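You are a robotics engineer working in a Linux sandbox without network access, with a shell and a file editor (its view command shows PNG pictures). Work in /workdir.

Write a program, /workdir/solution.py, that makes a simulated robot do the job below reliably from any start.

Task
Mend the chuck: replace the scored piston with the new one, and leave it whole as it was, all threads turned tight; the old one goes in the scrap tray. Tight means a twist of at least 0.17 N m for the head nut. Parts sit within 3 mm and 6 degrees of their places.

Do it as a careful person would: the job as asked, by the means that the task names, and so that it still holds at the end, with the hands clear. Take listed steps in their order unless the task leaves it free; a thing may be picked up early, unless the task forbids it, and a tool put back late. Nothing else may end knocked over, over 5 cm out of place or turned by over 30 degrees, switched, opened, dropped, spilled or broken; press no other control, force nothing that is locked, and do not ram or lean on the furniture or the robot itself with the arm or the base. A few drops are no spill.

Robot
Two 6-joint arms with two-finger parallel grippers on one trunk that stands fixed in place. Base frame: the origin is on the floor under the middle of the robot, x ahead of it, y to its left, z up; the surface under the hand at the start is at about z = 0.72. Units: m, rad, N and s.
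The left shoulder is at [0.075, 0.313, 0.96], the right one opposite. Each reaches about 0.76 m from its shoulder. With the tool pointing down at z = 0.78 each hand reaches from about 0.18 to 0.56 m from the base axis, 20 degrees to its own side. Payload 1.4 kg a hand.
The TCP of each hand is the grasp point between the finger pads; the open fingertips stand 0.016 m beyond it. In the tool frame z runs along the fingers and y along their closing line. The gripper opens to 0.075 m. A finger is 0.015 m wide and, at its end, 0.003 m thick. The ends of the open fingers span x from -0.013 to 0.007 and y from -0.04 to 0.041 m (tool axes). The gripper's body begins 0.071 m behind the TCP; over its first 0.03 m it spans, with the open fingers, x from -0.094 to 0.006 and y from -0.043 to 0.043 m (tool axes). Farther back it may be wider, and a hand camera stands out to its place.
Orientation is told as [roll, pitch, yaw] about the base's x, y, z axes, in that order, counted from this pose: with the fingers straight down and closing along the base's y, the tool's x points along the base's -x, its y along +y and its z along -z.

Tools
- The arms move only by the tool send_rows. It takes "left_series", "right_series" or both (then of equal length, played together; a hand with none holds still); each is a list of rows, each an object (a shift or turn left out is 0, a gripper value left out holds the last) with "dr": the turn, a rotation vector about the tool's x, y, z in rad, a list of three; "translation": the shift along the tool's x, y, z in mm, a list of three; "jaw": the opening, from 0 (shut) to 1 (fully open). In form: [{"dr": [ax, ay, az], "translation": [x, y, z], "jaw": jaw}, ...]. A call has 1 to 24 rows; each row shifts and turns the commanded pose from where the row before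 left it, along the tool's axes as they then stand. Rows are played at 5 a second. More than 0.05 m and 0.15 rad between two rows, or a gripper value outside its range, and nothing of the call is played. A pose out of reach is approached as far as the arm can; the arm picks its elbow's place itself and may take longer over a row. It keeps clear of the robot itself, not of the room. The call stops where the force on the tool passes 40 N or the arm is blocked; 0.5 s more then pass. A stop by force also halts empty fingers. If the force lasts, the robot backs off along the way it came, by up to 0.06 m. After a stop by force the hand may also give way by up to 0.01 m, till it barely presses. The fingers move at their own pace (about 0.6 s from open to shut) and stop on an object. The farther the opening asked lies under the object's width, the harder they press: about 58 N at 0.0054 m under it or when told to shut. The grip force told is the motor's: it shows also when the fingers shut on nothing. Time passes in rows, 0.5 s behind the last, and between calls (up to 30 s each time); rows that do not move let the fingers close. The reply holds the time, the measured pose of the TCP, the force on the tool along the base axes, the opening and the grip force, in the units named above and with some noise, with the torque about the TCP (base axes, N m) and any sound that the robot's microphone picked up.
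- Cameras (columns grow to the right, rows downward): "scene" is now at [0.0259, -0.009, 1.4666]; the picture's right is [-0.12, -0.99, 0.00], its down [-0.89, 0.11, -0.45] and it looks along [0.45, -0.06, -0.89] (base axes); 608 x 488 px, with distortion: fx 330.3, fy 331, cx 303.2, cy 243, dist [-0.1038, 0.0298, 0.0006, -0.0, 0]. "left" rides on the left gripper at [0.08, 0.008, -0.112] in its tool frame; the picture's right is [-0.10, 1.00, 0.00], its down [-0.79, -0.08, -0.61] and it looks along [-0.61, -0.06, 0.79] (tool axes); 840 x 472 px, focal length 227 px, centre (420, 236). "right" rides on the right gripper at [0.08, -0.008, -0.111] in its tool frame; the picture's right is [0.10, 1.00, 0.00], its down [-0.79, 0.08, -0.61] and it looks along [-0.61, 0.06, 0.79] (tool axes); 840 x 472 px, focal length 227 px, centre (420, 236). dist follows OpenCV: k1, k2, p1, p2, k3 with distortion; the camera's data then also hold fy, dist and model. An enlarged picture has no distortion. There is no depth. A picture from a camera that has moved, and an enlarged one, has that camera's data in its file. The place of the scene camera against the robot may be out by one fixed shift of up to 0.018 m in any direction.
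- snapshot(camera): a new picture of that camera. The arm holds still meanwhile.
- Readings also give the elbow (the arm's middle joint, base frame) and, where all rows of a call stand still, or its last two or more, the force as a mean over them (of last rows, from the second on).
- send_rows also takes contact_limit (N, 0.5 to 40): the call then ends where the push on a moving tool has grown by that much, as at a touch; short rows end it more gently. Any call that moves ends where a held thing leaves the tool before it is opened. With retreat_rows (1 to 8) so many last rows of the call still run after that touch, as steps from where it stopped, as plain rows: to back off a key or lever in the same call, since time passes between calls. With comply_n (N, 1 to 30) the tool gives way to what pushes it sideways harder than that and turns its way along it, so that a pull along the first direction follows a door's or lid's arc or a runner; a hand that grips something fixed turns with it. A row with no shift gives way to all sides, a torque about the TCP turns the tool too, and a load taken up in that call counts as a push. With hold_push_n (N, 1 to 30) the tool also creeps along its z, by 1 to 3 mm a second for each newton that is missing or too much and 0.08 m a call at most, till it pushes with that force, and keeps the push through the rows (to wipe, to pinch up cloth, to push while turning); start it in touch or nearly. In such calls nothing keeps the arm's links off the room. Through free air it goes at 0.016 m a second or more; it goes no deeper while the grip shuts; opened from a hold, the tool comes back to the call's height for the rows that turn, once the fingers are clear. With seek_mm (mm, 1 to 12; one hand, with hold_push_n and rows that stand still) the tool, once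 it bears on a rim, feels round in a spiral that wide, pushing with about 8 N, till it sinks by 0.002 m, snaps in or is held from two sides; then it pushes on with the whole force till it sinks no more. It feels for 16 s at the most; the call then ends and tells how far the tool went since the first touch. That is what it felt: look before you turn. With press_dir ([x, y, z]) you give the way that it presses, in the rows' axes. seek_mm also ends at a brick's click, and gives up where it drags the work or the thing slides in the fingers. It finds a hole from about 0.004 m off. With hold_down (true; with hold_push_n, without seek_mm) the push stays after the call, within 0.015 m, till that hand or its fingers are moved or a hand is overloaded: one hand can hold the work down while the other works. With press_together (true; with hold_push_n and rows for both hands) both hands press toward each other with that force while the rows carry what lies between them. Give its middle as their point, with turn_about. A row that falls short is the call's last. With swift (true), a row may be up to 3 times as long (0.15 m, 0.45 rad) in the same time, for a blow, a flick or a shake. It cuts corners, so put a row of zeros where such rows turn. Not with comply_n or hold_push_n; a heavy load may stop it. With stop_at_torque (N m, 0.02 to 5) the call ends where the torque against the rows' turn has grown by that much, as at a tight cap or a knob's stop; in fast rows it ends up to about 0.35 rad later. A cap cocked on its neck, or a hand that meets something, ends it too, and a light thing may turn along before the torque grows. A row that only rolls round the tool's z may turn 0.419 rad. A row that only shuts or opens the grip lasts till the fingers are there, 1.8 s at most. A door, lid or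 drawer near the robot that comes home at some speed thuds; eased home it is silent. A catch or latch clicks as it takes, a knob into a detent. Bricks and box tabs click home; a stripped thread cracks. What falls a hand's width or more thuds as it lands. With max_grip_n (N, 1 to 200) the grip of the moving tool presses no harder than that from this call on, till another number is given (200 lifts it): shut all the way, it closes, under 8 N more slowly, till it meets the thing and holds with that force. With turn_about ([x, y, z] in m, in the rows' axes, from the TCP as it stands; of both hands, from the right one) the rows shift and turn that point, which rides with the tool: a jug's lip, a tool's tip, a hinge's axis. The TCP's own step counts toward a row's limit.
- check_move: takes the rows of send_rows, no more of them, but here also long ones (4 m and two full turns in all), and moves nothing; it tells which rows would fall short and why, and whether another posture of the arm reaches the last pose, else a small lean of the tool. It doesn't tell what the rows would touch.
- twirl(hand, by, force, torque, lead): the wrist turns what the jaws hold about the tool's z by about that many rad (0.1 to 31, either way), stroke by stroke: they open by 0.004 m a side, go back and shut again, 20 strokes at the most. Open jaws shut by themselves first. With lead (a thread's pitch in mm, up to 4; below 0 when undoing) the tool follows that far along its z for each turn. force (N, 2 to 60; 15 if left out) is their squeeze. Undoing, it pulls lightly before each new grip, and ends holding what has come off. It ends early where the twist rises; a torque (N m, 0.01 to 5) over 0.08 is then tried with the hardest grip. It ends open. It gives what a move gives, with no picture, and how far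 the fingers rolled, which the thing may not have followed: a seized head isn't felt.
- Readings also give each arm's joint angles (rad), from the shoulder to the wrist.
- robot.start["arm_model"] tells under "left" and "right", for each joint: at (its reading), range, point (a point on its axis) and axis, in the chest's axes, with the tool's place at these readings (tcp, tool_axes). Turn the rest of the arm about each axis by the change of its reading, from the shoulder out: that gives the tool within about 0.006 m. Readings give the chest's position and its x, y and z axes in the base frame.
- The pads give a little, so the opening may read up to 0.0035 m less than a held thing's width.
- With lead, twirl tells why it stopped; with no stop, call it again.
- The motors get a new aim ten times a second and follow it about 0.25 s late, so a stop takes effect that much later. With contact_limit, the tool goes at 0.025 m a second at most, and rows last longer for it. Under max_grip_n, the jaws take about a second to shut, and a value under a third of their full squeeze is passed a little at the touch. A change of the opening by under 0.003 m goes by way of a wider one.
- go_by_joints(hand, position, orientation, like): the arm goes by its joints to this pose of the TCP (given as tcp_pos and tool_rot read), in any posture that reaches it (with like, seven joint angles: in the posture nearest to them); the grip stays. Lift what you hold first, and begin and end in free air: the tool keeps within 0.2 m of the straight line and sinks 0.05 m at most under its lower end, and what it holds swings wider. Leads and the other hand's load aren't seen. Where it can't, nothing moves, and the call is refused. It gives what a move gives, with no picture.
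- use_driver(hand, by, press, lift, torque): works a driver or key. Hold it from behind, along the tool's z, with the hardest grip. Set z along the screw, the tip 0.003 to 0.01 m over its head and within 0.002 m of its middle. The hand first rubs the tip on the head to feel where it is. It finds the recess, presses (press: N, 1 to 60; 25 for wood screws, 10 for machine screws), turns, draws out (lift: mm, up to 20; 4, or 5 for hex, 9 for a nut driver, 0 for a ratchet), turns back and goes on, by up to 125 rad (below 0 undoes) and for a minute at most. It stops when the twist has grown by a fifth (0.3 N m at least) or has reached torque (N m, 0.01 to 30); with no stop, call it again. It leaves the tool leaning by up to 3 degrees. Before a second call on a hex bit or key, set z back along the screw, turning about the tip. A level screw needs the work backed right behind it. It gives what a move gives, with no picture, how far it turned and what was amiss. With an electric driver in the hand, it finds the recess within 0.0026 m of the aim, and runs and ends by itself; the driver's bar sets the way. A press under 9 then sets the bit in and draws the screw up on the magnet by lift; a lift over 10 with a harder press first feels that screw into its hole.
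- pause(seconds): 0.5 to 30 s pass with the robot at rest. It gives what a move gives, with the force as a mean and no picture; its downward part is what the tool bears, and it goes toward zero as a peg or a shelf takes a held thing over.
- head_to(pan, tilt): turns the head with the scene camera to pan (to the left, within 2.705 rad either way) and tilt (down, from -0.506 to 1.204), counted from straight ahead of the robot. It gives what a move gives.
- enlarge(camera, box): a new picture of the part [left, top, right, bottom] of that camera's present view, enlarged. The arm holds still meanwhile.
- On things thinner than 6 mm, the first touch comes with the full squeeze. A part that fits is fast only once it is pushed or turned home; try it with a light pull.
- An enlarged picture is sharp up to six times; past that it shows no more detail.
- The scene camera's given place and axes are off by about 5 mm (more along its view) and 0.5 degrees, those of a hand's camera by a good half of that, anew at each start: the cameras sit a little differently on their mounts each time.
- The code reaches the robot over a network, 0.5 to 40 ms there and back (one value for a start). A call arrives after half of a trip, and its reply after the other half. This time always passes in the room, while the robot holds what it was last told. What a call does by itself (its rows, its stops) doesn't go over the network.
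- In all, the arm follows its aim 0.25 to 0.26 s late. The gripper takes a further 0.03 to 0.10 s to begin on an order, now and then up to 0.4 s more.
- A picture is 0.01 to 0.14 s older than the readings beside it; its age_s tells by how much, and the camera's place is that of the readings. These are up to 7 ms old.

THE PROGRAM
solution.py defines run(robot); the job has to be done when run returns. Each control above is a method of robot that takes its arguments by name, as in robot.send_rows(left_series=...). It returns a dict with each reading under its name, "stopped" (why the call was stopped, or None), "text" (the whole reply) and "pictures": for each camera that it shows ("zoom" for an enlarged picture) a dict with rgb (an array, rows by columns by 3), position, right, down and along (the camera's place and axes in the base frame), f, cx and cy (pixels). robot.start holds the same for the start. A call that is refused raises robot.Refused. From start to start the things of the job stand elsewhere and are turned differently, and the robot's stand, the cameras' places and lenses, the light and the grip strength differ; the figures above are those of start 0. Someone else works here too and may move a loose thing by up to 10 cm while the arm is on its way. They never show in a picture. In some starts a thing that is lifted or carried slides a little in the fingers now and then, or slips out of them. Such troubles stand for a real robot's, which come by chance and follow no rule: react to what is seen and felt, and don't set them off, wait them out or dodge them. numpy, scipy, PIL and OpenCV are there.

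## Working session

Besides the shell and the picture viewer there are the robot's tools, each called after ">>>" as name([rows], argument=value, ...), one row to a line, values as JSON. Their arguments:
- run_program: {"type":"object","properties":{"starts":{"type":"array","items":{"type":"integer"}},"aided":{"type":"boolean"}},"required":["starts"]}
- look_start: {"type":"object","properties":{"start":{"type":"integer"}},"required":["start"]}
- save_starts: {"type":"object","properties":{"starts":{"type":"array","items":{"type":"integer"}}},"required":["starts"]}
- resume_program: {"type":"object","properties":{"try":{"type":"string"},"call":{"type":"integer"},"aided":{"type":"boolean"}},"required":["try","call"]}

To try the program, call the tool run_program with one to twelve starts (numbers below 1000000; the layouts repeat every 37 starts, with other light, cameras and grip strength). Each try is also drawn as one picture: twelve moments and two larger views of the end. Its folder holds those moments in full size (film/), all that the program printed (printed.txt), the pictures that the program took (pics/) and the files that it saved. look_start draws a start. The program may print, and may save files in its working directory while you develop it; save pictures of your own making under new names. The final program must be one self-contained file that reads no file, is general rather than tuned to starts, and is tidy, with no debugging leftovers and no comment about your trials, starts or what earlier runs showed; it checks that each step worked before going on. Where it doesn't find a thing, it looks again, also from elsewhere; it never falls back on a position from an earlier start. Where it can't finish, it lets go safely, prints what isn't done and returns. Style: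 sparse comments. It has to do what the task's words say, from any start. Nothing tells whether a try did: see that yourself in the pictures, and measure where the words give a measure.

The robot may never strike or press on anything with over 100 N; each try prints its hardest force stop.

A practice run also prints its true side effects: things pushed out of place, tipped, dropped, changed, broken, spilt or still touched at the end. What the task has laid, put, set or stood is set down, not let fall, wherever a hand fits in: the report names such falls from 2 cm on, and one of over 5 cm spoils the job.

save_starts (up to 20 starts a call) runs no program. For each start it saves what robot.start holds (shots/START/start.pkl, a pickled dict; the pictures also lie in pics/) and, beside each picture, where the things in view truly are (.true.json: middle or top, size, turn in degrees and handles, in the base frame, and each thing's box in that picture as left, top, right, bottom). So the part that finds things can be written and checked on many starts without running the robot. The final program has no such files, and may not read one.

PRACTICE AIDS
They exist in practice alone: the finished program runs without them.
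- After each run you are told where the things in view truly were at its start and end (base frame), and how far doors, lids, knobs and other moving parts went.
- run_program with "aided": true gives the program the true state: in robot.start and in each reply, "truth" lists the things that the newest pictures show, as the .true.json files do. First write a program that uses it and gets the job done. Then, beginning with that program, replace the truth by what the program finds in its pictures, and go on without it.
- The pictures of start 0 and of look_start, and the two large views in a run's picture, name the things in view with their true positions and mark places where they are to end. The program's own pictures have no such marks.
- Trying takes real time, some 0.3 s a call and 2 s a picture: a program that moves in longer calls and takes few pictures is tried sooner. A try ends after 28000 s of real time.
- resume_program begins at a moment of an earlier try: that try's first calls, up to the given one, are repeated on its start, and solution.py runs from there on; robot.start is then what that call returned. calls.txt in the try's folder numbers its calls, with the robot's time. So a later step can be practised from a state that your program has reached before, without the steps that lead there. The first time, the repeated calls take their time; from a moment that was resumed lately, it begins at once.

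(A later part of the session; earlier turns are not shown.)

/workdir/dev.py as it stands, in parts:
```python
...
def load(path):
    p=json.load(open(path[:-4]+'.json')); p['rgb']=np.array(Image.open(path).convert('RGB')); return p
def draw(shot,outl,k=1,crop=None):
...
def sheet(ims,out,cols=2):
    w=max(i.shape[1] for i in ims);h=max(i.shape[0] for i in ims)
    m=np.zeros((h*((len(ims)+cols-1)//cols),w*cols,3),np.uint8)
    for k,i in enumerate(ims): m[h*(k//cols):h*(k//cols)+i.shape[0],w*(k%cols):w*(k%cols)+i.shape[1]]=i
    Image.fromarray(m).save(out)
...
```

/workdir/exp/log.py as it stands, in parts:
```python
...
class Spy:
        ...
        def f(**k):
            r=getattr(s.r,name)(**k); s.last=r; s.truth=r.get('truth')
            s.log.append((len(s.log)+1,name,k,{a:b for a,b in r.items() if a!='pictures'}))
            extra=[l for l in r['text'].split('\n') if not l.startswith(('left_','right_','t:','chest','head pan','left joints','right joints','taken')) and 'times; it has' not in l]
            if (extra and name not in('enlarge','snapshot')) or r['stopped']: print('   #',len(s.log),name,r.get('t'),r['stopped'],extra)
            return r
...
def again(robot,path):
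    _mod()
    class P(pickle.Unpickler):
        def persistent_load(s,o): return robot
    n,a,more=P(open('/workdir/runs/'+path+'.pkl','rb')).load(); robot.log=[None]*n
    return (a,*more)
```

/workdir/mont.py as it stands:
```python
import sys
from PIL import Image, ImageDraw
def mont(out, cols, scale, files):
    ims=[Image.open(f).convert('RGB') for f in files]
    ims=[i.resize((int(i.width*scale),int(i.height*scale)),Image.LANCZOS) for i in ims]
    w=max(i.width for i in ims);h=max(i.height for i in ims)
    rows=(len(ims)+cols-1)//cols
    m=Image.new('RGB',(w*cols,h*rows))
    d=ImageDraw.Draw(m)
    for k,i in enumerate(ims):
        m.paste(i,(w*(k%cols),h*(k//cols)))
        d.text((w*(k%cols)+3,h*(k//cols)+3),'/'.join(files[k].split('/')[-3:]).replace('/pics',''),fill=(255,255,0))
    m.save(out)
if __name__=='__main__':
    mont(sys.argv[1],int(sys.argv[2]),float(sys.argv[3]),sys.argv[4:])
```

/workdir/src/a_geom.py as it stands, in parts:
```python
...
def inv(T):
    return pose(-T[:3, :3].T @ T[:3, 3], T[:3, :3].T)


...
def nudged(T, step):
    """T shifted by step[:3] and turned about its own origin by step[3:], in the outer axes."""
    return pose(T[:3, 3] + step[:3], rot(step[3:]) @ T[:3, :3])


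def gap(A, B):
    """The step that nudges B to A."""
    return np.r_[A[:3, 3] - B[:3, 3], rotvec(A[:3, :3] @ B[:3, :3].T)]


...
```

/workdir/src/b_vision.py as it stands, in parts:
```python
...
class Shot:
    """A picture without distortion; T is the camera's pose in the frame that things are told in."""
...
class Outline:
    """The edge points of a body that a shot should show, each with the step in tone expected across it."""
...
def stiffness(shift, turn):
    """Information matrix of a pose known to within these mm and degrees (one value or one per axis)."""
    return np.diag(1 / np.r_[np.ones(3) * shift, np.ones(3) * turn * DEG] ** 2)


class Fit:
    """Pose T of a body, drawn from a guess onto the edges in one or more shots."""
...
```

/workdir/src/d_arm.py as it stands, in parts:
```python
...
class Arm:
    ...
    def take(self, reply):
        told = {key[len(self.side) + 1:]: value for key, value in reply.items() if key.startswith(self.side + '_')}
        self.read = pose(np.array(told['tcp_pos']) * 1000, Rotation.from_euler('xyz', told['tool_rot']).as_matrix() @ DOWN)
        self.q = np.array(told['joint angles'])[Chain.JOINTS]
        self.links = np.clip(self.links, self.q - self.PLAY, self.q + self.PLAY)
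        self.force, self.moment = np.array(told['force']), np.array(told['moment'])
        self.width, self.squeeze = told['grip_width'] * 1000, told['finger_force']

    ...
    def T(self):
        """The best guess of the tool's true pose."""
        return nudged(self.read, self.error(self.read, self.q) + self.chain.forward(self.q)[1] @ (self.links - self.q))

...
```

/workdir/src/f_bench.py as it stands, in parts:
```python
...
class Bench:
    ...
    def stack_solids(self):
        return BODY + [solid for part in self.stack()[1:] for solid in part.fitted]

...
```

View /workdir/runs/016_start6/film.png

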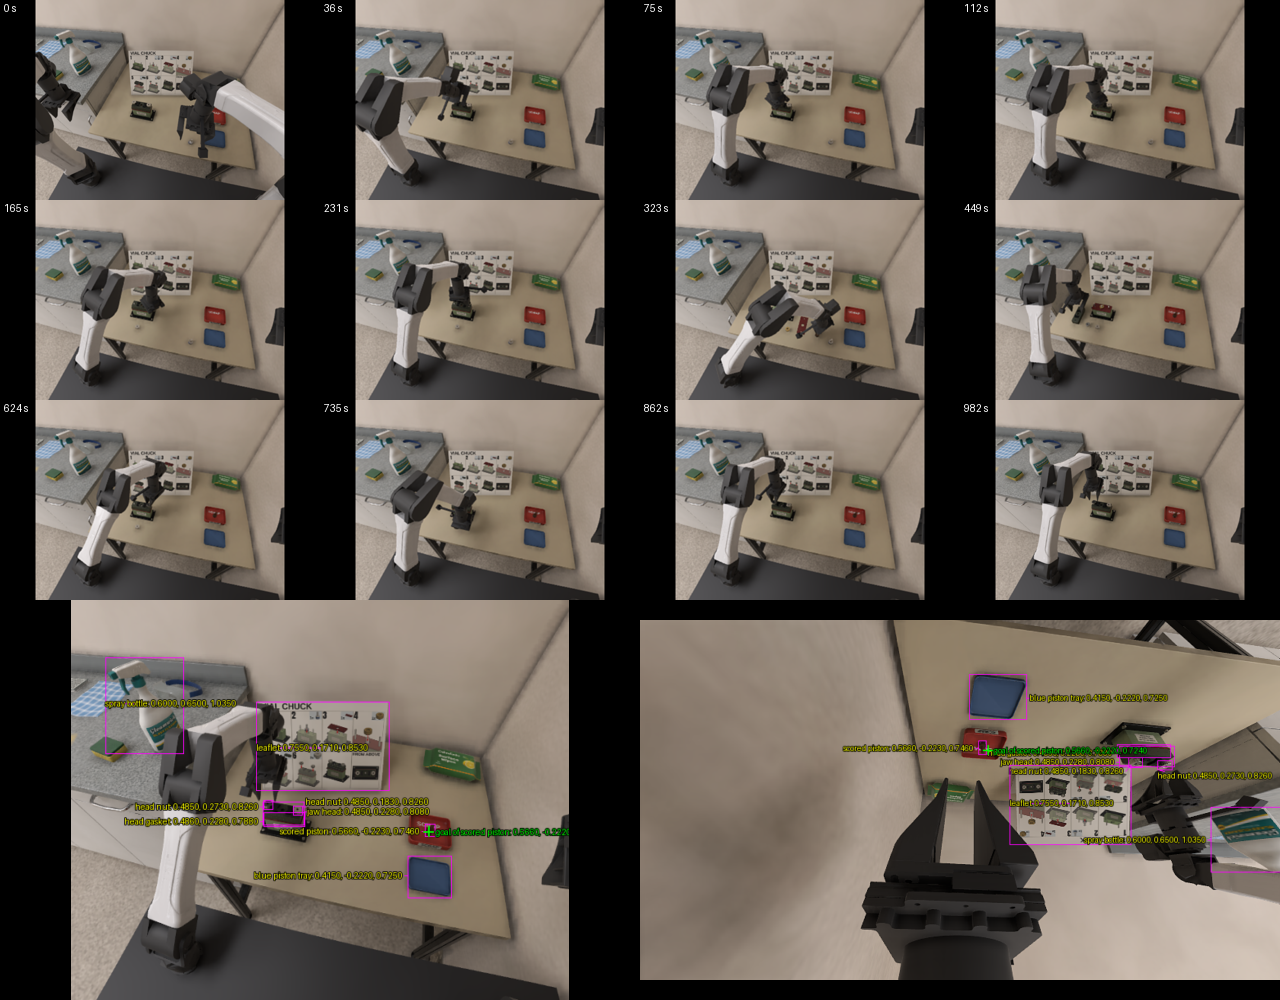

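```bash
cd /workdir && python3 - <<'E'
import re
for s in (6,1):
    L=open(f'runs/016_start{s}/out.txt').read().split('\n')
    on=False
    for i,l in enumerate(L):
        if 'STEP 17' in l: on=True
        if not on: continue
        m=re.match(r'(\d+) (tighten \d+|run down \S+ \w+|on stud \S+|started \S+|pulled \S+) T \[(.*?)\] aim-read \[(.*?)\] F \[(.*?)\] M \[(.*?)\] w (.*)',l)
        if m:
            t=re.findall(r"\[([^\]]*)\], (-?\d+)\.0, (\d+)",L[i+1]) if 'TRUTH' in L[i+1] else ''
            print(m[1],m[2],'lag',m[4].split()[-1],'Mz',m[6].split()[-1],'w',m[7],[(a[-5:],b,c) for a,b,c in t])
        elif l.startswith(('   #','STEP','SWEEP','CRASH')): print(l[:200])
E
```

```text
STEP 17 screw_on ['head nut'] cpu 31
SWEEP [   0.   -135.21   98.79]
373 on stud 4.9 lag 0.1 Mz 0.09 w 23.6 52 []
374 started 4.5 lag 0.1 Mz 0.15 w 23.6 52 []
375 pulled 2.3 lag 0. Mz 0.03 w 23.6 52 [('0.729', '66', '0'), ('0.831', '-143', '0')]
421 run down 5.85 False lag -0.2 Mz 0.11 w 23.6 13 [('0.729', '66', '0'), ('0.826', '153', '0')]
427 run down 6.50 False lag -0.7 Mz 0.2 w 24.3 10 [('0.729', '66', '0'), ('0.826', '71', '0')]
433 run down 7.15 False lag -0.8 Mz 0.19 w 23.9 13 [('0.729', '66', '0'), ('0.826', '69', '0')]
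439 run down 7.80 False lag -0.8 Mz 0.18 w 23.9 12 [('0.729', '66', '0'), ('0.826', '67', '0')]
446 run down 8.45 False lag -0.7 Mz 0.23 w 23.9 12 [('0.729', '66', '0'), ('0.826', '65', '0')]
452 run down 9.10 False lag -0.4 Mz 0.29 w 23.9 11 [('0.729', '66', '0'), ('0.826', '64', '0')]
461 tighten 0 lag -0.6 Mz 0.07 w 23.9 52 [('0.729', '66', '0'), ('0.826', '64', '0')]
462 tighten 1 lag -1.1 Mz 0.17 w 23.9 52 [('0.729', '66', '0'), ('0.826', '64', '0')]
463 tighten 2 lag -1.6 Mz 0.22 w 23.9 52 [('0.729', '66', '0'), ('0.826', '64', '0')]
464 tighten 3 lag -1.8 Mz 0.25 w 23.9 52 [('0.729', '66', '0'), ('0.826', '63', '0')]
465 tighten 4 lag -2. Mz 0.23 w 23.9 53 [('0.729', '66', '0'), ('0.826', '63', '0')]
466 tighten 5 lag -2.2 Mz 0.3 w 23.9 52 [('0.729', '66', '0'), ('0.826', '62', '0')]
467 tighten 6 lag -2.3 Mz 0.29 w 23.9 51 [('0.729', '66', '0'), ('0.826', '62', '0')]
468 tighten 7 lag -2.3 Mz 0.3 w 23.9 52 [('0.729', '66', '0'), ('0.826', '61', '0')]
469 tighten 8 lag -2.5 Mz 0.29 w 23.9 52 [('0.729', '66', '0'), ('0.826', '61', '0')]
470 tighten 9 lag -2.5 Mz 0.3 w 23.9 52 [('0.729', '66', '0'), ('0.826', '60', '0')]
471 tighten 10 lag -2.7 Mz 0.29 w 23.9 52 [('0.729', '66', '0'), ('0.826', '60', '0')]
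472 tighten 11 lag -2.5 Mz 0.33 w 23.9 52 [('0.729', '66', '0'), ('0.826', '59', '0')]
473 tighten 12 lag -2.6 Mz 0.36 w 23.9 52 [('0.729', '66', '0'), ('0.826', '58', '0')]
474 tighten 13 lag -2.7 Mz 0.36 w 23.9 51 [('0.729', '66', '0'), ('0.826', '58', '0')]
475 tighten 14 lag -2.7 Mz 0.38 w 23.9 52 [('0.729', '66', '0'), ('0.826', '57', '0')]
476 tighten 15 lag -2.7 Mz 0.33 w 23.9 52 [('0.729', '66', '0'), ('0.826', '57', '0')]
477 tighten 16 lag -2.7 Mz 0.35 w 23.9 52 [('0.729', '66', '0'), ('0.826', '56', '0')]
478 tighten 17 lag -2.8 Mz 0.36 w 23.9 52 [('0.729', '66', '0'), ('0.826', '56', '0')]
479 tighten 18 lag -2.9 Mz 0.37 w 23.9 52 [('0.729', '66', '0'), ('0.826', '55', '0')]
480 tighten 19 lag -3. Mz 0.36 w 23.9 52 [('0.729', '66', '0'), ('0.826', '55', '0')]
481 tighten 20 lag -3. Mz 0.38 w 23.9 52 [('0.729', '66', '0'), ('0.826', '54', '0')]
482 tighten 21 lag -3.1 Mz 0.41 w 23.9 52 [('0.729', '66', '0'), ('0.826', '54', '0')]
483 tighten 22 lag -3. Mz 0.54 w 23.9 52 [('0.729', '66', '0'), ('0.826', '53', '0')]
STEP 18 screw_on ['head nut'] cpu 35
SWEEP [   0.   -123.46  116.54]
506 on stud 4.1 lag 0.1 Mz 0.09 w 23.6 52 []
507 started 4.6 lag -0.1 Mz 0.1 w 23.6 52 []
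508 pulled 1.2 lag 0.3 Mz 0.07 w 23.6 52 [('0.831', '35', '0'), ('0.826', '53', '0')]
550 run down 6.00 False lag -0. Mz 0.09 w 23.6 14 [('0.826', '-77', '0'), ('0.826', '53', '0')]
555 run down 6.67 False lag -0.5 Mz 0.1 w 23.9 9 [('0.826', '-108', '0'), ('0.826', '53', '0')]
561 run down 7.33 False lag -0.3 Mz 0.1 w 23.9 9 [('0.826', '-110', '0'), ('0.826', '53', '0')]
567 run down 8.00 False lag -0.2 Mz 0.08 w 23.9 9 [('0.826', '-111', '0'), ('0.826', '53', '0')]
573 run down 8.67 False lag -0.5 Mz 0.1 w 23.9 9 [('0.826', '-112', '0'), ('0.826', '53', '0')]
579 run down 9.33 False lag -0.6 Mz 0.07 w 23.9 9 [('0.826', '-113', '0'), ('0.826', '53', '0')]
585 tighten 0 lag -0.9 Mz 0.1 w 23.2 52 [('0.826', '-113', '0'), ('0.826', '53', '0')]
586 tighten 1 lag -1.5 Mz 0.18 w 23.2 52 [('0.826', '-113', '0'), ('0.826', '53', '0')]
587 tighten 2 lag -2. Mz 0.23 w 23.2 52 [('0.826', '-114', '0'), ('0.826', '53', '0')]
588 tighten 3 lag -2.3 Mz 0.26 w 23.2 52 [('0.826', '-114', '0'), ('0.826', '53', '0')]
589 tighten 4 lag -2.2 Mz 0.27 w 23.2 52 [('0.826', '-115', '0'), ('0.826', '53', '0')]
590 tighten 5 lag -2.4 Mz 0.23 w 23.2 52 [('0.826', '-115', '0'), ('0.826', '53', '0')]
591 tighten 6 lag -2.4 Mz 0.29 w 23.2 52 [('0.826', '-116', '0'), ('0.826', '53', '0')]
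592 tighten 7 lag -2.4 Mz 0.28 w 23.2 52 [('0.826', '-117', '0'), ('0.826', '53', '0')]
593 tighten 8 lag -2.5 Mz 0.26 w 23.2 52 [('0.826', '-117', '0'), ('0.826', '53', '0')]
594 tighten 9 lag -2.6 Mz 0.28 w 23.2 52 [('0.826', '-118', '0'), ('0.826', '53', '0')]
595 tighten 10 lag -2.7 Mz 0.31 w 23.2 52 [('0.826', '-118', '0'), ('0.826', '53', '0')]
596 tighten 11 lag -2.9 Mz 0.33 w 23.2 52 [('0.826', '-119', '0'), ('0.826', '53', '0')]
597 tighten 12 lag -2.7 Mz 0.34 w 23.2 52 [('0.826', '-120', '0'), ('0.826', '53', '0')]
598 tighten 13 lag -3. Mz 0.36 w 23.2 52 [('0.826', '-120', '0'), ('0.826', '53', '0')]
599 tighten 14 lag -2.9 Mz 0.35 w 23.2 52 [('0.826', '-121', '0'), ('0.826', '53', '0')]
600 tighten 15 lag -3. Mz 0.37 w 23.2 52 [('0.826', '-122', '0'), ('0.826', '53', '0')]
601 tighten 16 lag -3. Mz 0.38 w 23.2 52 [('0.826', '-122', '0'), ('0.826', '53', '0')]
602 tighten 17 lag -3. Mz 0.37 w 23.2 52 [('0.826', '-123', '0'), ('0.826', '53', '0')]
603 tighten 18 lag -3.1 Mz 0.38 w 23.2 52 [('0.826', '-123', '0'), ('0.826', '53', '0')]
604 tighten 19 lag -3.2 Mz 0.42 w 23.2 52 [('0.826', '-124', '0'), ('0.826', '53', '0')]
605 tighten 20 lag -3.3 Mz 0.4 w 23.2 53 [('0.826', '-124', '0'), ('0.826', '53', '0')]
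606 tighten 21 lag -3.2 Mz 0.42 w 23.2 52 [('0.826', '-125', '0'), ('0.826', '53', '0')]
607 tighten 22 lag -3.2 Mz 0.41 w 23.2 52 [('0.826', '-126', '0'), ('0.826', '53', '0')]
608 tighten 23 lag -3.5 Mz 0.42 w 23.2 52 [('0.826', '-126', '0'), ('0.826', '53', '0')]
609 tighten 24 lag -3.5 Mz 0.46 w 23.2 52 [('0.826', '-127', '0'), ('0.826', '53', '0')]
STEP 17 screw_on ['head nut'] cpu 31
SWEEP [  0. -87.  87.]
416 on stud 5.0 lag -0.4 Mz -0.04 w 23.8 60 []
417 started 4.4 lag 0.1 Mz 0.11 w 23.8 59 []
418 pulled 1.0 lag 0. Mz 0.06 w 23.8 59 [('0.729', '179', '0'), ('0.831', '151', '0')]
476 run down 5.80 False lag -0.4 Mz 0.13 w 23.8 11 [('0.729', '179', '0'), ('0.826', '50', '0')]
482 run down 6.28 False lag -0.3 Mz 0.08 w 24.3 13 [('0.729', '179', '0'), ('0.826', '-51', '0')]
   # 487 send_rows 631.1 stopped in row 3 (right hand): the torque grew by the amount asked; the commanded pose is now the measured one ['stopped in row 3 (right hand): the torque grew by the amount a
487 run down 6.77 True lag 0. Mz -0.07 w 23.8 16 [('0.729', '179', '0'), ('0.826', '-54', '0')]
496 tighten 0 lag -0.9 Mz 0.13 w 23.2 59 [('0.729', '179', '0'), ('0.826', '-54', '0')]
497 tighten 1 lag -1.2 Mz 0.17 w 23.2 59 [('0.729', '179', '0'), ('0.826', '-54', '0')]
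498 tighten 2 lag -1.5 Mz 0.2 w 23.2 59 [('0.729', '179', '0'), ('0.826', '-54', '0')]
499 tighten 3 lag -1.7 Mz 0.19 w 23.2 59 [('0.729', '179', '0'), ('0.826', '-55', '0')]
500 tighten 4 lag -2. Mz 0.24 w 23.2 58 [('0.729', '179', '0'), ('0.826', '-55', '0')]
501 tighten 5 lag -1.9 Mz 0.22 w 23.2 58 [('0.729', '179', '0'), ('0.826', '-56', '0')]
502 tighten 6 lag -1.9 Mz 0.21 w 23.2 58 [('0.729', '179', '0'), ('0.826', '-56', '0')]
503 tighten 7 lag -2.1 Mz 0.25 w 23.2 59 [('0.729', '179', '0'), ('0.826', '-57', '0')]
504 tighten 8 lag -2.1 Mz 0.2 w 23.2 59 [('0.729', '179', '0'), ('0.826', '-57', '0')]
505 tighten 9 lag -2. Mz 0.24 w 23.2 58 [('0.729', '179', '0'), ('0.826', '-58', '0')]
506 tighten 10 lag -2.2 Mz 0.24 w 23.2 59 [('0.729', '179', '0'), ('0.826', '-58', '0')]
507 tighten 11 lag -2.2 Mz 0.25 w 23.2 58 [('0.729', '179', '0'), ('0.826', '-59', '0')]
508 tighten 12 lag -2.2 Mz 0.25 w 23.2 59 [('0.729', '179', '0'), ('0.826', '-59', '0')]
509 tighten 13 lag -2.2 Mz 0.24 w 23.2 59 [('0.729', '179', '0'), ('0.826', '-60', '0')]
510 tighten 14 lag -2.3 Mz 0.26 w 23.2 59 [('0.729', '179', '0'), ('0.826', '-61', '0')]
511 tighten 15 lag -2.4 Mz 0.25 w 23.2 59 [('0.729', '179', '0'), ('0.826', '-61', '0')]
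512 tighten 16 lag -2.3 Mz 0.25 w 23.2 59 [('0.729', '179', '0'), ('0.826', '-62', '0')]
513 tighten 17 lag -2.4 Mz 0.29 w 23.2 59 [('0.729', '179', '0'), ('0.826', '-62', '0')]
514 tighten 18 lag -2.4 Mz 0.25 w 23.2 59 [('0.729', '179', '0'), ('0.826', '-63', '0')]
515 tighten 19 lag -2.4 Mz 0.26 w 23.2 59 [('0.729', '179', '0'), ('0.826', '-64', '0')]
516 tighten 20 lag -2.5 Mz 0.29 w 23.2 59 [('0.729', '179', '0'), ('0.826', '-64', '0')]
517 tighten 21 lag -2.8 Mz 0.3 w 23.2 59 [('0.729', '179', '0'), ('0.826', '-64', '0')]
518 tighten 22 lag -2.7 Mz 0.35 w 23.2 58 [('0.729', '179', '0'), ('0.826', '-65', '0')]
519 tighten 23 lag -3. Mz 0.31 w 23.2 59 [('0.729', '179', '0'), ('0.826', '-65', '0')]
520 tighten 24 lag -2.8 Mz 0.34 w 23.2 58 [('0.729', '179', '0'), ('0.826', '-66', '0')]
521 tighten 25 lag -2.9 Mz 0.27 w 23.2 59 [('0.729', '179', '0'), ('0.826', '-66', '0')]
522 tighten 26 lag -2.8 Mz 0.35 w 23.2 59 [('0.729', '179', '0'), ('0.826', '-67', '0')]
523 tighten 27 lag -3.2 Mz 0.38 w 23.2 58 [('0.729', '179', '0'), ('0.826', '-68', '0')]
524 tighten 28 lag -3.1 Mz 0.38 w 23.2 58 [('0.729', '179', '0'), ('0.826', '-68', '0')]
525 tighten 29 lag -3.1 Mz 0.32 w 23.2 58 [('0.729', '179', '0'), ('0.826', '-69', '0')]
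526 tighten 30 lag -3.2 Mz 0.36 w 23.2 58 [('0.729', '179', '0'), ('0.826', '-69', '0')]
527 tighten 31 lag -3.2 Mz 0.36 w 23.2 59 [('0.729', '179', '0'), ('0.826', '-70', '0')]
528 tighten 32 lag -3.2 Mz 0.36 w 23.2 58 [('0.729', '179', '0'), ('0.826', '-70', '0')]
529 tighten 33 lag -3.2 Mz 0.34 w 23.2 59 [('0.729', '179', '0'), ('0.826', '-71', '0')]
530 tighten 34 lag -3.1 Mz 0.41 w 23.2 59 [('0.729', '179', '0'), ('0.826', '-71', '0')]
531 tighten 35 lag -3.2 Mz 0.41 w 23.2 58 [('0.729', '179', '0'), ('0.826', '-72', '0')]
532 tighten 36 lag -3.5 Mz 0.39 w 23.2 59 [('0.729', '179', '0'), ('0.826', '-73', '0')]
533 tighten 37 lag -3.3 Mz 0.4 w 23.2 58 [('0.729', '179', '0'), ('0.826', '-73', '0')]
534 tighten 38 lag -3.4 Mz 0.38 w 23.2 59 [('0.729', '179', '0'), ('0.826', '-74', '0')]
535 tighten 39 lag -3.4 Mz 0.4 w 23.2 59 [('0.729', '179', '0'), ('0.826', '-74', '0')]
536 tighten 40 lag -3.6 Mz 0.43 w 23.2 59 [('0.729', '179', '0'), ('0.826', '-75', '0')]
537 tighten 41 lag -3.7 Mz 0.46 w 23.2 59 [('0.729', '179', '0'), ('0.826', '-75', '0')]
STEP 18 screw_on ['head nut'] cpu 34
SWEEP [ 22.   -47.03  90.97]
564 on stud 8.8 lag -0.1 Mz -0.05 w 23.8 60 []
565 started 4.8 lag -0.1 Mz 0.1 w 23.8 59 []
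566 pulled 1.2 lag 0. Mz -0.02 w 23.8 59 [('0.832', '161', '0'), ('0.826', '-75', '0')]
636 run down 5.75 False lag -0.4 Mz 0.03 w 24.3 9 [('0.827', '40', '0'), ('0.826', '-75', '0')]
641 run down 6.13 False lag -0.3 Mz 0.16 w 23.8 14 [('0.826', '-92', '0'), ('0.826', '-75', '0')]
647 run down 6.52 False lag -1. Mz 0.14 w 23.8 11 [('0.826', '151', '0'), ('0.826', '-75', '0')]
   # 652 send_rows 880.3 stopped in row 7 (right hand): the torque grew by the amount asked; the commanded pose is now the measured one ['stopped in row 7 (right hand): the torque grew by the amount a
652 run down 6.90 True lag 0. Mz -0.02 w 23.8 13 [('0.826', '145', '0'), ('0.826', '-75', '0')]
658 tighten 0 lag -0.3 Mz 0.02 w 23.2 59 [('0.826', '145', '0'), ('0.826', '-75', '0')]
659 tighten 1 lag -0.7 Mz 0.13 w 23.2 59 [('0.826', '145', '0'), ('0.826', '-75', '0')]
660 tighten 2 lag -1.1 Mz 0.14 w 23.2 60 [('0.826', '145', '0'), ('0.826', '-75', '0')]
661 tighten 3 lag -1.2 Mz 0.2 w 23.2 59 [('0.826', '144', '0'), ('0.826', '-75', '0')]
662 tighten 4 lag -1.4 Mz 0.2 w 23.2 59 [('0.826', '144', '0'), ('0.826', '-75', '0')]
663 tighten 5 lag -1.5 Mz 0.17 w 23.2 59 [('0.826', '143', '0'), ('0.826', '-75', '0')]
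664 tighten 6 lag -1.4 Mz 0.26 w 23.2 59 [('0.826', '143', '0'), ('0.826', '-75', '0')]
665 tighten 7 lag -1.4 Mz 0.23 w 23.2 59 [('0.826', '142', '0'), ('0.826', '-75', '0')]
666 tighten 8 lag -1.6 Mz 0.2 w 23.2 59 [('0.826', '142', '0'), ('0.826', '-75', '0')]
667 tighten 9 lag -1.3 Mz 0.21 w 23.2 59 [('0.826', '141', '0'), ('0.826', '-75', '0')]
668 tighten 10 lag -1.7 Mz 0.25 w 23.2 59 [('0.826', '141', '0'), ('0.826', '-75', '0')]
669 tighten 11 lag -1.6 Mz 0.23 w 23.2 59 [('0.826', '140', '0'), ('0.826', '-75', '0')]
670 tighten 12 lag -1.4 Mz 0.23 w 23.2 59 [('0.826', '139', '0'), ('0.826', '-75', '0')]
671 tighten 13 lag -1.5 Mz 0.24 w 23.2 59 [('0.826', '139', '0'), ('0.826', '-75', '0')]
672 tighten 14 lag -1.5 Mz 0.23 w 23.2 59 [('0.826', '138', '0'), ('0.826', '-75', '0')]
673 tighten 15 lag -1.4 Mz 0.23 w 23.2 60 [('0.826', '137', '0'), ('0.826', '-75', '0')]
674 tighten 16 lag -1.8 Mz 0.22 w 23.2 59 [('0.826', '137', '0'), ('0.826', '-75', '0')]
675 tighten 17 lag -1.8 Mz 0.27 w 23.2 59 [('0.826', '137', '0'), ('0.826', '-75', '0')]
676 tighten 18 lag -1.8 Mz 0.27 w 23.2 59 [('0.826', '136', '0'), ('0.826', '-75', '0')]
677 tighten 19 lag -1.9 Mz 0.26 w 23.2 59 [('0.826', '135', '0'), ('0.826', '-75', '0')]
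678 tighten 20 lag -1.8 Mz 0.32 w 23.2 60 [('0.826', '135', '0'), ('0.826', '-75', '0')]
679 tighten 21 lag -1.9 Mz 0.35 w 23.2 59 [('0.826', '135', '0'), ('0.826', '-75', '0')]
680 tighten 22 lag -1.9 Mz 0.32 w 23.2 59 [('0.826', '134', '0'), ('0.826', '-75', '0')]
681 tighten 23 lag -2. Mz 0.33 w 23.2 59 [('0.826', '133', '0'), ('0.826', '-75', '0')]
682 tighten 24 lag -2.1 Mz 0.31 w 23.2 59 [('0.826', '133', '0'), ('0.826', '-75', '0')]
683 tighten 25 lag -2. Mz 0.35 w 23.2 59 [('0.826', '132', '0'), ('0.826', '-75', '0')]
684 tighten 26 lag -2.1 Mz 0.31 w 23.2 59 [('0.826', '132', '0'), ('0.826', '-75', '0')]
685 tighten 27 lag -2. Mz 0.37 w 23.2 58 [('0.826', '132', '0'), ('0.826', '-75', '0')]
686 tighten 28 lag -2.2 Mz 0.33 w 23.2 59 [('0.826', '131', '0'), ('0.826', '-75', '0')]
687 tighten 29 lag -2.4 Mz 0.37 w 23.2 59 [('0.826', '131', '0'), ('0.826', '-75', '0')]
688 tighten 30 lag -2.1 Mz 0.34 w 23.2 59 [('0.826', '131', '0'), ('0.826', '-75', '0')]
689 tighten 31 lag -2.4 Mz 0.35 w 23.2 59 [('0.826', '130', '0'), ('0.826', '-75', '0')]
690 tighten 32 lag -2.5 Mz 0.39 w 23.2 59 [('0.826', '130', '0'), ('0.826', '-75', '0')]
691 tighten 33 lag -2.4 Mz 0.38 w 23.2 59 [('0.826', '129', '0'), ('0.826', '-75', '0')]
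692 tighten 34 lag -2.3 Mz 0.37 w 23.2 59 [('0.826', '129', '0'), ('0.826', '-75', '0')]
693 tighten 35 lag -2.5 Mz 0.42 w 23.2 59 [('0.826', '128', '0'), ('0.826', '-75', '0')]
694 tighten 36 lag -2.6 Mz 0.43 w 23.2 59 [('0.826', '128', '0'), ('0.826', '-75', '0')]
695 tighten 37 lag -2.7 Mz 0.37 w 23.2 59 [('0.826', '127', '0'), ('0.826', '-75', '0')]
696 tighten 38 lag -2.7 Mz 0.43 w 23.2 59 [('0.826', '126', '0'), ('0.826', '-75', '0')]
697 tighten 39 lag -2.7 Mz 0.41 w 23.2 59 [('0.826', '126', '0'), ('0.826', '-75', '0')]
698 tighten 40 lag -2.8 Mz 0.43 w 23.2 59 [('0.826', '125', '0'), ('0.826', '-75', '0')]
699 tighten 41 lag -2.8 Mz 0.42 w 23.2 59 [('0.826', '125', '0'), ('0.826', '-75', '0')]
700 tighten 42 lag -3.1 Mz 0.48 w 23.2 59 [('0.826', '124', '0'), ('0.826', '-75', '0')]
```

```bash
cd /workdir && grep -v "undone\|grasp head nut" runs/016_start3/out.txt | cut -c1-150 | head -120; ls runs/016_start3 runs/016_start3/pics | head -30; cat pre.py dev.py
```

```text
STEP 0 look_round [] cpu 0
chuck? [460. 192. 720.] (np.float64(0.7338606721799512), array([483.77, 236.89, 726.03]), np.float64(-89.76146393899703))
blue tray [ 404. -260.  720.] (np.float64(0.6652547963038887), array([ 391.85, -257.3 ,  723.69]), np.float64(62.77333649244628))
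scrap tray [436. -36. 720.] (np.float64(0.5317670417604345), array([430.8 , -40.79, 714.21]), np.float64(144.66059122075555))
new piston [(np.float64(0.64), 163, array([ 363., -272.,  724.])), (np.float64(0.4), 111, array([ 443., -114.,  720.])), (np.float64(0.44), 168, array
STEP 1 unscrew ['head nut'] cpu 15
  travel left [330. 390. 886.] level 740.0 clash 0 11
mount 0.7744489802412146 [-3.44 -0.66  1.71  0.23  0.1   0.17]
  travel left [461. 240. 912.] level 740.0 clash 0 10
  fix 26 0.74 879 [-3.89 10.59 -0.58 -2.4   4.26  3.66]
  travel left [464. 240. 886.] level 740.0 clash 0 9
  fix 28 0.77 859 [ 1.11  2.03 -0.18  0.12 -0.29  0.13]
  travel left [464. 240. 886.] level 740.0 clash 0 17
  fix 30 0.72 788 [ 0.19  1.69 -0.47  0.05 -0.29  0.23]
  travel left [455. 241. 876.] level 740.0 clash 0 12
  fix 32 0.72 910 [ 1.73  0.08 -0.39 -0.37 -0.32  0.04]
  travel left [463. 237. 877.] level 740.0 clash 0 15
  fix 34 0.70 826 [ 0.68 -0.56  0.15 -0.08 -0.3  -0.18]
  travel left [459. 243. 897.] level 740.0 clash 0 18
  fix 36 0.73 914 [-0.05  1.26  0.14 -0.04  0.12  0.04]
SWEEP [   0.   -116.45  117.55]
  travel left [484. 282. 865.] level 740.0 clash 0 17
  fix 38 0.73 558 [ 0.7  -1.05  0.07 -0.18  0.06 -0.03]
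STEP 2 set_aside [] cpu 18
  spot head nut [-11.53 -99.73   0.  ] 2.6
  travel left [384. 248. 753.] level 810.0 clash 0 32
  held 89 head nut 0.78 50 [-0.73 -0.12 -0.   -0.   -0.02 -0.  ]
  fix 90 0.69 710 [ 2.32  0.25 -1.41  0.1  -0.08 -0.14]
92 put -0.4 T [384.7 250.  738.9] aim-read [-1.4 -0.7 -6.4  0.1  0.3 -0.1] F [-3.5  1.3  5.6] M [-0.13  0.09  0.03] w 23.7 58
  see 96 head nut 15 ('0.79 74', array([384.06, 249.07, 720.  ]), array([-0.67, -0.  ,  0.  , -0.02, -0.01,  0.  ]))
STEP 3 unscrew ['head nut'] cpu 19
SWEEP [   0.   -128.31  105.69]
  travel left [484. 192. 865.] level 840.0 clash 0 13
  fix 98 0.70 616 [-0.58 -0.91  0.08  0.3   0.29 -0.18]
STEP 4 set_aside [] cpu 21
  spot head nut [ 52.47 -99.99   0.  ] 3.0
  travel left [384. 184. 756.] level 840.0 clash 1 34
  held 148 head nut 0.76 49 [ 0.15 -0.1  -0.01  0.   -0.04  0.  ]
  fix 149 0.73 543 [ 0.82  1.37 -1.44  0.02 -0.43 -0.33]
154 put -1.8 T [385.4 183.9 739.7] aim-read [-1.8  1.4 -5.3  0.3  0.3 -0.2] F [-1.1 -0.3  3.5] M [0.   0.06 0.05] w 23.2 58
  see 158 head nut 15 ('0.79 74', array([384.98, 184.65, 720.  ]), array([-0.41,  1.  ,  0.  , -0.03, -0.03,  0.  ]))
STEP 5 lift_off ['jaw head'] cpu 22
LIFT jaw head 1.4187595244456588 0.0
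  travel left [484. 237. 849.] level 840.0 clash 0 11
  fix 160 0.75 489 [-0.93  0.53  0.06  0.17 -0.09  0.04]
  fix 163 0.74 493 [ 0.2   0.5   0.49 -0.21 -0.07 -0.02]
167 grasp jaw head T [484.3 237.6 813.6] aim-read [-0.1 -1.1  0.7  0.  -0.1 -0.2] F [ 5.3 -0.7  1.1] M [-0.07  0.05  0.07] w 43.8 59
168 lifted T [484.8 238.2 852.2] aim-read [ 3.9  1.4 14.2 -0.2 -1.8  0. ] F [-0.6 -0.2 -6.9] M [ 0.04 -0.18 -0.08] w 43.8 59
  held 169 jaw head 0.77 232 [-0.03  0.01 -0.84 -0.27 -0.22  0.16]
STEP 6 set_aside [] cpu 22
  spot jaw head [-139.32  -51.19    0.  ] 3.5
  travel left [431. 376. 756.] level 840.0 clash 0 24
  held 171 jaw head 0.79 233 [-0.02  0.01  0.03  0.01 -0.03 -0.06]
  fix 172 0.65 644 [ 0.26 -0.46 -0.74 -0.69  0.05  0.28]
175 put -0.1 T [431.3 375.8 741.7] aim-read [ 0.7  1.6 -3.8  0.  -0.1  0.1] F [-0.6  0.2  2.1] M [ 0.06  0.11 -0.06] w 43.8 59
  see 179 jaw head 15 ('0.81 256', array([431.42, 376.27, 720.99]), array([-0.61,  0.47,  0.99,  0.01,  0.03,  0.02]))
STEP 7 lift_off ['guide bush'] cpu 23
LIFT guide bush 0.0 8.0
  travel left [482. 237. 850.] level 840.0 clash 0 12
  fix 181 0.69 706 [-0.2  -0.08  0.28  0.07  0.05 -0.11]
  fix 184 0.67 669 [ 0.17  0.71  0.01  0.09 -0.18  0.14]
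187 grasp guide bush T [481.9 237.2 809.8] aim-read [-0.1 -1.1  1.  -0.2 -0.2 -0.2] F [0.6 0.2 0.1] M [-0.02 -0.04 -0.06] w 24.5 59
188 lifted T [481.7 236.8 855.2] aim-read [ 1.5  0.5  6.7 -0.1 -0.8  0.1] F [ 0.8  0.2 -1.2] M [0.01 0.   0.02] w 24.5 59
  held 189 guide bush 0.56 81 [-0.87 -0.13  0.12  0.   -0.06 -0.  ]
STEP 8 set_aside [] cpu 23
  spot guide bush [-75.53 -99.46   0.  ] 4.5
  travel left [384. 309. 757.] level 840.0 clash 0 24
  held 191 guide bush 0.58 81 [-0.16 -0.02  0.14 -0.   -0.07  0.  ]
  fix 192 0.70 480 [ 0.59 -0.34  0.91  0.01  0.15  0.44]
194 put -1.0 T [383.9 308.7 742.4] aim-read [ 0.6  0.7 -5.2  0.1 -0.2  0.3] F [1.  1.5 3.3] M [-0.05  0.15 -0.11] w 24.5 59
  see 198 guide bush 15 ('0.66 107', array([384.26, 311.99, 720.04]), array([-0.14,  0.38,  0.04,  0.09,  0.  ,  0.  ]))
STEP 9 lift_off ['gasket'] cpu 24
LIFT gasket 1.4187595244456588 0.0
  travel left [484. 237. 849.] level 840.0 clash 4 30
  fix 201 0.68 482 [ 0.68 -0.07 -0.54  0.04  0.06  0.23]
  fix 204 0.67 439 [-0.06  0.6   0.25 -0.11  0.11  0.17]
207 grasp gasket T [483.8 236.9 801.1] aim-read [ 0.1 -0.7 -1.5 -0.2 -0.  -0.1] F [-3.   1.4  0. ] M [ 0.   -0.02 -0.01] w 46.9 59
208 lifted T [484.2 237.2 847.6] aim-read [ 1.2  0.1  6.1 -0.1 -0.7 -0. ] F [ 0.4  0.5 -2.2] M [-0.02 -0.05  0.06] w 46.9 59
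  held 209 gasket 0.66 171 [-0.47 -0.03  0.02  0.12 -0.19  0.04]
STEP 10 set_aside [] cpu 24
  spot gasket [-26.66 108.34   0.  ] 5.7
  travel left [592. 264. 749.] level 852.0 clash 0 36
  held 212 gasket 0.72 172 [ 0.   -0.03  0.11  0.02 -0.11 -0.02]
  fix 213 0.66 394 [ 3.67  2.33  5.95  0.16 -1.51  0.15]
217 put 6.7 T [594.1 263.5 741.9] aim-read [ -2.5   0.3 -14.    0.1   0.5   0.2] F [-4.8  0.3  6.5] M [ 0.13 -0.2   0.07] w 46.9 58
  see 221 gasket 15 ('0.69 205', array([594.02, 264.57, 726.15]), array([-0.23,  0.74,  6.15,  0.17, -0.  ,  0.04]))
KEPT s10 at call 221
STEP 11 lift_off ['scored piston'] cpu 26
LIFT scored piston 0.0 14.999999999999998
  travel left [480. 237. 850.] level 840.0 clash 0 21
  fix 223 0.69 625 [-0.33  0.4   0.13 -0.    0.02  0.  ]
  fix 227 0.70 592 [ 0.41 -0.26  0.54  0.03 -0.01 -0.01]
232 grasp scored piston T [479.9 237.5 806.4] aim-read [ 0.  -0.6  1.7 -0.2 -0.1  0.1] F [ 2.6 -0.8  0.5] M [ 0.01  0.02 -0.06] w 8.6 59
233 lifted T [478.1 237.5 873.3] aim-read [ 3.4  0.3  5.8 -0.1 -1.   0.2] F [-1.7 -0.8 -2.6] M [-0.03 -0.07 -0.04] w 8.6 59
  held 234 scored piston 0.61 164 [ 0.11 -0.14 -0.78 -0.01 -0.01  0.  ]
STEP 12 scrap_old [] cpu 26
  travel left [428. -38. 804.] level 840.0 clash 0 18
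  see 236 scrap tray 24 ('0.51 318', array([432.14, -41.35, 727.34]), array([ 1.34, -0.55,  7.34, -0.09, -0.1 ,  1.3 ]))
  travel left [430. -39. 774.] level 780.0 clash 0 5
  held 238 scored piston 0.51 162 [ 0.27  0.06 -0.54 -0.01 -0.01  0.  ]
247 put 9.3 T [432.7 -42.6 768.5] aim-read [ -3.7   3.  -16.8   1.2   0.5  -0.2] F [-0.1  0.1 10.9] M [0.12 0.3  0.03] w 8.6 59
  see 251 scored piston 15 ('0.55 208', array([437.24, -46.42, 731.89]), array([ 1.72, -0.91, 11.89, -0.29,  0.13,  0.  ]))
KEPT s12 at call 251
STEP 13 refit ['new piston'] cpu 27
BRING new piston 3.314362766255047 40.0 left
  travel left [ 358. -263.  799.] level 810.0 clash 0 14
  see 253 new piston 20 ('0.36 222', array([ 377.28, -301.04,  726.97]), array([ 14.07, -28.55,   2.97,   0.  ,  -0.  ,   0.  ]))
CRASH Traceback (most recent call last):
  File "solution.py", line 1461, in run
    try: exp(s)
         ~~~^^^
  File "solution.py", line 1513, in exp
    print('STEP',k,s[0].__name__,[p.name for p in s[1:]],'cpu %.0f'%time.process_time()); s[0](*s[1:])
                                                                                          ~~~~^^^^^^^^
  File "solution.py", line 1416, in refit
    self.bring(part, self.seat_of(part), [self.arm])
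    ~~~~~~~~~~^^^^^^^^^^^^^^^^^^^^^^^^^^^^^^^^^^^^^^
  File "solution.py", line 1399, in bring
    self.pick(arm, part, lean)
    ~~~~~~~~~^^^^^^^^^^^^^^^^^
runs/016_start3:
calls.txt
film
film.png
log.pkl
out.txt
pics
printed.txt
s10.pkl
s12.pkl
solution.py

runs/016_start3/pics:
000_left.json
000_left.png
000_right.json
000_right.png
000_scene.json
000_scene.png
003_zoom.json
003_zoom.png
004_zoom.json
004_zoom.png
005_zoom.json
005_zoom.png
007_zoom.json
007_zoom.png
008_zoom.json
008_zoom.png
009_zoom.json
import glob
for f in sorted(glob.glob('src/*.py'),key=lambda f:f.replace('b2_','b_z'))+['exp/log.py','dev.py']: exec(compile(open(f).read(),f,'exec'))
m=open('model0.py').read(); exec(m[m.index('from scipy.spatial'):m.index('def hide_dark')])
import json,glob,pickle,sys
from PIL import Image
def load(path):
    p=json.load(open(path[:-4]+'.json')); p['rgb']=np.array(Image.open(path).convert('RGB')); return p
def draw(shot,outl,k=1,crop=None):
    im=cv2.resize(shot.rgb,None,fx=k,fy=k,interpolation=cv2.INTER_CUBIC)
    for o in outl:
        w=getattr(o,'weight',np.ones(len(o.pixels)))
        for p,a in zip(o.pixels,w):
            cv2.circle(im,tuple((((p+.5)*k-.5)*16).astype(int)),12,(0,255,0) if a>.5 else (255,255,0) if a>.25 else (255,0,255),-1,cv2.LINE_AA,4)
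    if crop:
        P=np.vstack([o.pixels for o in outl]); a=np.maximum(P.min(0)-crop,0)*k;b=(P.max(0)+crop)*k
        im=im[int(a[1]):int(b[1]),int(a[0]):int(b[0])]
    return im
def sheet(ims,out,cols=2):
    w=max(i.shape[1] for i in ims);h=max(i.shape[0] for i in ims)
    m=np.zeros((h*((len(ims)+cols-1)//cols),w*cols,3),np.uint8)
    for k,i in enumerate(ims): m[h*(k//cols):h*(k//cols)+i.shape[0],w*(k%cols):w*(k%cols)+i.shape[1]]=i
    Image.fromarray(m).save(out)
np.set_printoptions(precision=2,suppress=True,linewidth=170)
```

```bash
cd /workdir && ls runs/016_start3/pics | tr '\n' ' ' | sed 's/[0-9]*_[a-z]*.json//g'; python3 mont.py /tmp/m.png 2 0.9 runs/016_start3/pics/213_zoom.png runs/016_start3/pics/236_zoom.png runs/016_start3/pics/251_zoom.png runs/016_start3/pics/253_zoom.png
```

```text
 000_left.png  000_right.png  000_scene.png  003_zoom.png  004_zoom.png  005_zoom.png  007_zoom.png  008_zoom.png  009_zoom.png  010_zoom.png  011_zoom.png  012_zoom.png  014_zoom.png  015_zoom.png  016_zoom.png  017_zoom.png  018_zoom.png  019_zoom.png  020_zoom.png  021_zoom.png  025_zoom.png  027_zoom.png  029_zoom.png  032_zoom.png  034_zoom.png  037_zoom.png  039_zoom.png  042_zoom.png  044_zoom.png  109_zoom.png  110_zoom.png  116_zoom.png  119_zoom.png  177_zoom.png  178_zoom.png  187_zoom.png  190_zoom.png  193_zoom.png  199_zoom.png  202_zoom.png  203_zoom.png  210_zoom.png  212_zoom.png  215_zoom.png  221_zoom.png  223_zoom.png  224_zoom.png  230_zoom.png  234_zoom.png  237_zoom.png  242_zoom.png  246_zoom.png  247_zoom.png  255_zoom.png  257_zoom.png  262_zoom.png  269_zoom.png  271_zoom.png  273_zoom.png  287_zoom.png  289_zoom.png Traceback (most recent call last):
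  File "/workdir/mont.py", line 15, in <module>
    mont(sys.argv[1],int(sys.argv[2]),float(sys.argv[3]),sys.argv[4:])
    ~~~~^^^^^^^^^^^^^^^^^^^^^^^^^^^^^^^^^^^^^^^^^^^^^^^^^^^^^^^^^^^^^^
  File "/workdir/mont.py", line 4, in mont
    ims=[Image.open(f).convert('RGB') for f in files]
         ~~~~~~~~~~^^^
    fp = builtins.open(filename, "rb")
FileNotFoundError: [Errno 2] No such file or directory: 'runs/016_start3/pics/213_zoom.png'
```

View /tmp/m.png

```text
The path /tmp/m.png does not exist. Please provide a valid path.
```

```bash
cd /workdir && cat >> dev.py <<'E'
def picmap(run):
    log=pickle.load(open(run+'/log.pkl','rb')); n=[l[0] for l in log if l and l[1]=='enlarge']
    return dict(zip(n,sorted(glob.glob(run+'/pics/*_zoom.png'),key=lambda f:int(f.split('/')[-1].split('_')[0]))))
E
cat > pic.py <<'E'
import sys,pickle,glob,subprocess
run='runs/'+sys.argv[1]
log=pickle.load(open(run+'/log.pkl','rb')); n=[l[0] for l in log if l and l[1]=='enlarge']
F=sorted(glob.glob(run+'/pics/*_zoom.png'),key=lambda f:int(f.split('/')[-1].split('_')[0]))
if len(n)!=len(F): print('count',len(n),len(F))
m=dict(zip(n,F))
subprocess.run(['python3','mont.py','/tmp/m.png',sys.argv[2],sys.argv[3]]+[m[int(a)] for a in sys.argv[4:]])
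E
python3 pic.py 016_start3 2 0.8 213 236 251 253; head -c 1500 runs/016_start3/calls.txt; du -sh runs; df -h . | tail -1
```

```text
1 1.8 s send_rows
2 4.6 s send_rows
3 4.6 s enlarge
4 4.8 s enlarge
5 12.1 s enlarge
6 13.5 s enlarge
7 13.6 s enlarge
8 15.1 s enlarge
9 15.2 s enlarge
10 16.2 s enlarge
11 17.2 s enlarge
12 17.9 s enlarge
13 18.1 s enlarge
14 18.6 s enlarge
15 19.1 s enlarge
16 19.2 s enlarge
17 19.3 s enlarge
18 19.4 s enlarge
19 19.8 s enlarge
20 22.6 s send_rows
21 23.6 s send_rows
22 23.6 s enlarge
23 24.8 s send_rows
24 24.8 s enlarge
25 27.3 s send_rows
26 27.3 s enlarge
27 29.8 s send_rows
28 29.9 s enlarge
29 33.7 s send_rows
30 33.8 s enlarge
31 36.6 s send_rows
32 36.7 s enlarge
33 40.1 s send_rows
34 40.2 s enlarge
35 44.3 s send_rows
36 44.3 s enlarge
37 49.1 s send_rows
38 49.1 s enlarge
39 50.4 s send_rows
40 51.3 s send_rows
41 54.3 s send_rows
42 55.3 s send_rows
43 58.2 s send_rows
44 59.7 s send_rows
45 62.7 s send_rows
46 63.6 s send_rows
47 66.6 s send_rows
48 67.4 s send_rows
49 68.3 s send_rows
50 71.3 s send_rows
51 72.2 s send_rows
52 75.2 s send_rows
53 76.0 s send_rows
54 76.7 s send_rows
55 77.7 s send_rows
56 80.8 s send_rows
57 81.7 s send_rows
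58 84.7 s send_rows
59 85.7 s send_rows
60 88.7 s send_rows
61 89.6 s send_rows
62 92.6 s send_rows
63 94.0 s send_rows
64 97.0 s send_rows
65 98.0 s send_rows
66 101.0 s send_rows
67 101.7 s send_rows
68 102.7 s send_rows
69 105.7 s send_rows
70 106.6 s send_rows
71 109.6 s send_rows
72 110.3 s send_rows
73 111.3 s send_rows
74 114.3 s send_rows
75 115.2 s send_rows
76 118.2 s send_rows
77 119.0 s send_rows
78 119.9 s se680M	runs
/dev/vda        252G  2.6G   79G   4% /
```

View /tmp/m.png

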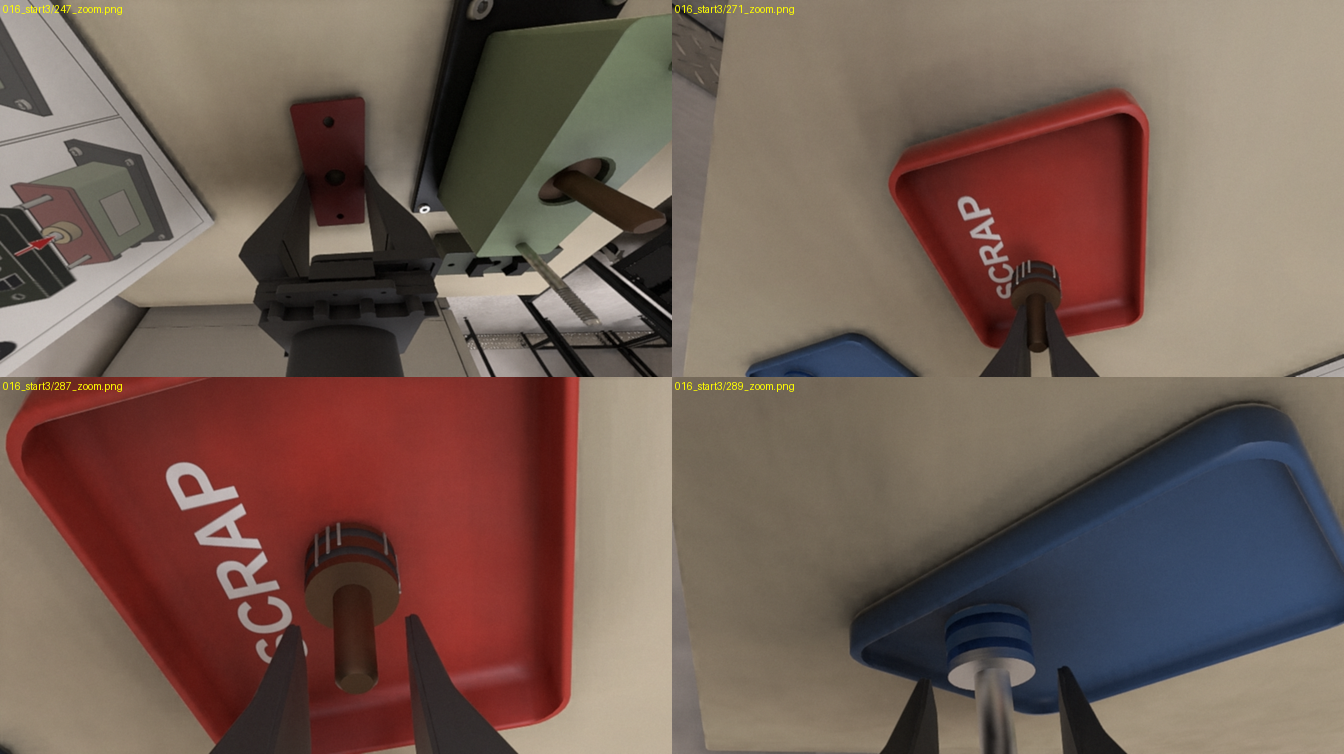

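```bash
cd /workdir && cat > t10.py <<'E'
exec(open('pre.py').read())
class R: pass
r=R(); j,=again(r,'016_start3/s10')
log=pickle.load(open('runs/016_start3/log.pkl','rb')); pm=picmap('runs/016_start3')
a=j.arm; a.take(log[210][3]); p=load(pm[213]); s=Shot(p,a.T@a.mount)
C=j.chuck.T; S=j.stack_solids()
ims=[]
for d in (np.zeros(6),-np.array([3.67,2.33,5.95,.16,-1.51,.15])*U):
    s.T=nudged(a.T,d)@a.mount
    ims.append(draw(s,[Outline(s,S,C)],2)[:,900:])
    f=Fit([s],S,C,stiffness(10,3)); print(f.score,f.count,gap(C@inv(f.T)@nudged(a.T,d),a.T)/U)
    print(np.sqrt(np.diag(np.linalg.inv(f.info)))/U)
sheet(ims,'/tmp/m.png')
E
python3 t10.py
```

```text
0.6520633163322526 399 [-0.12 -0.96  0.26  0.17 -0.24 -0.11]
[0.1  0.13 0.09 0.09 0.09 0.1 ]
0.6525303429218744 399 [-0.12 -0.96  0.26  0.17 -0.23 -0.11]
[0.1  0.13 0.09 0.09 0.09 0.1 ]
```

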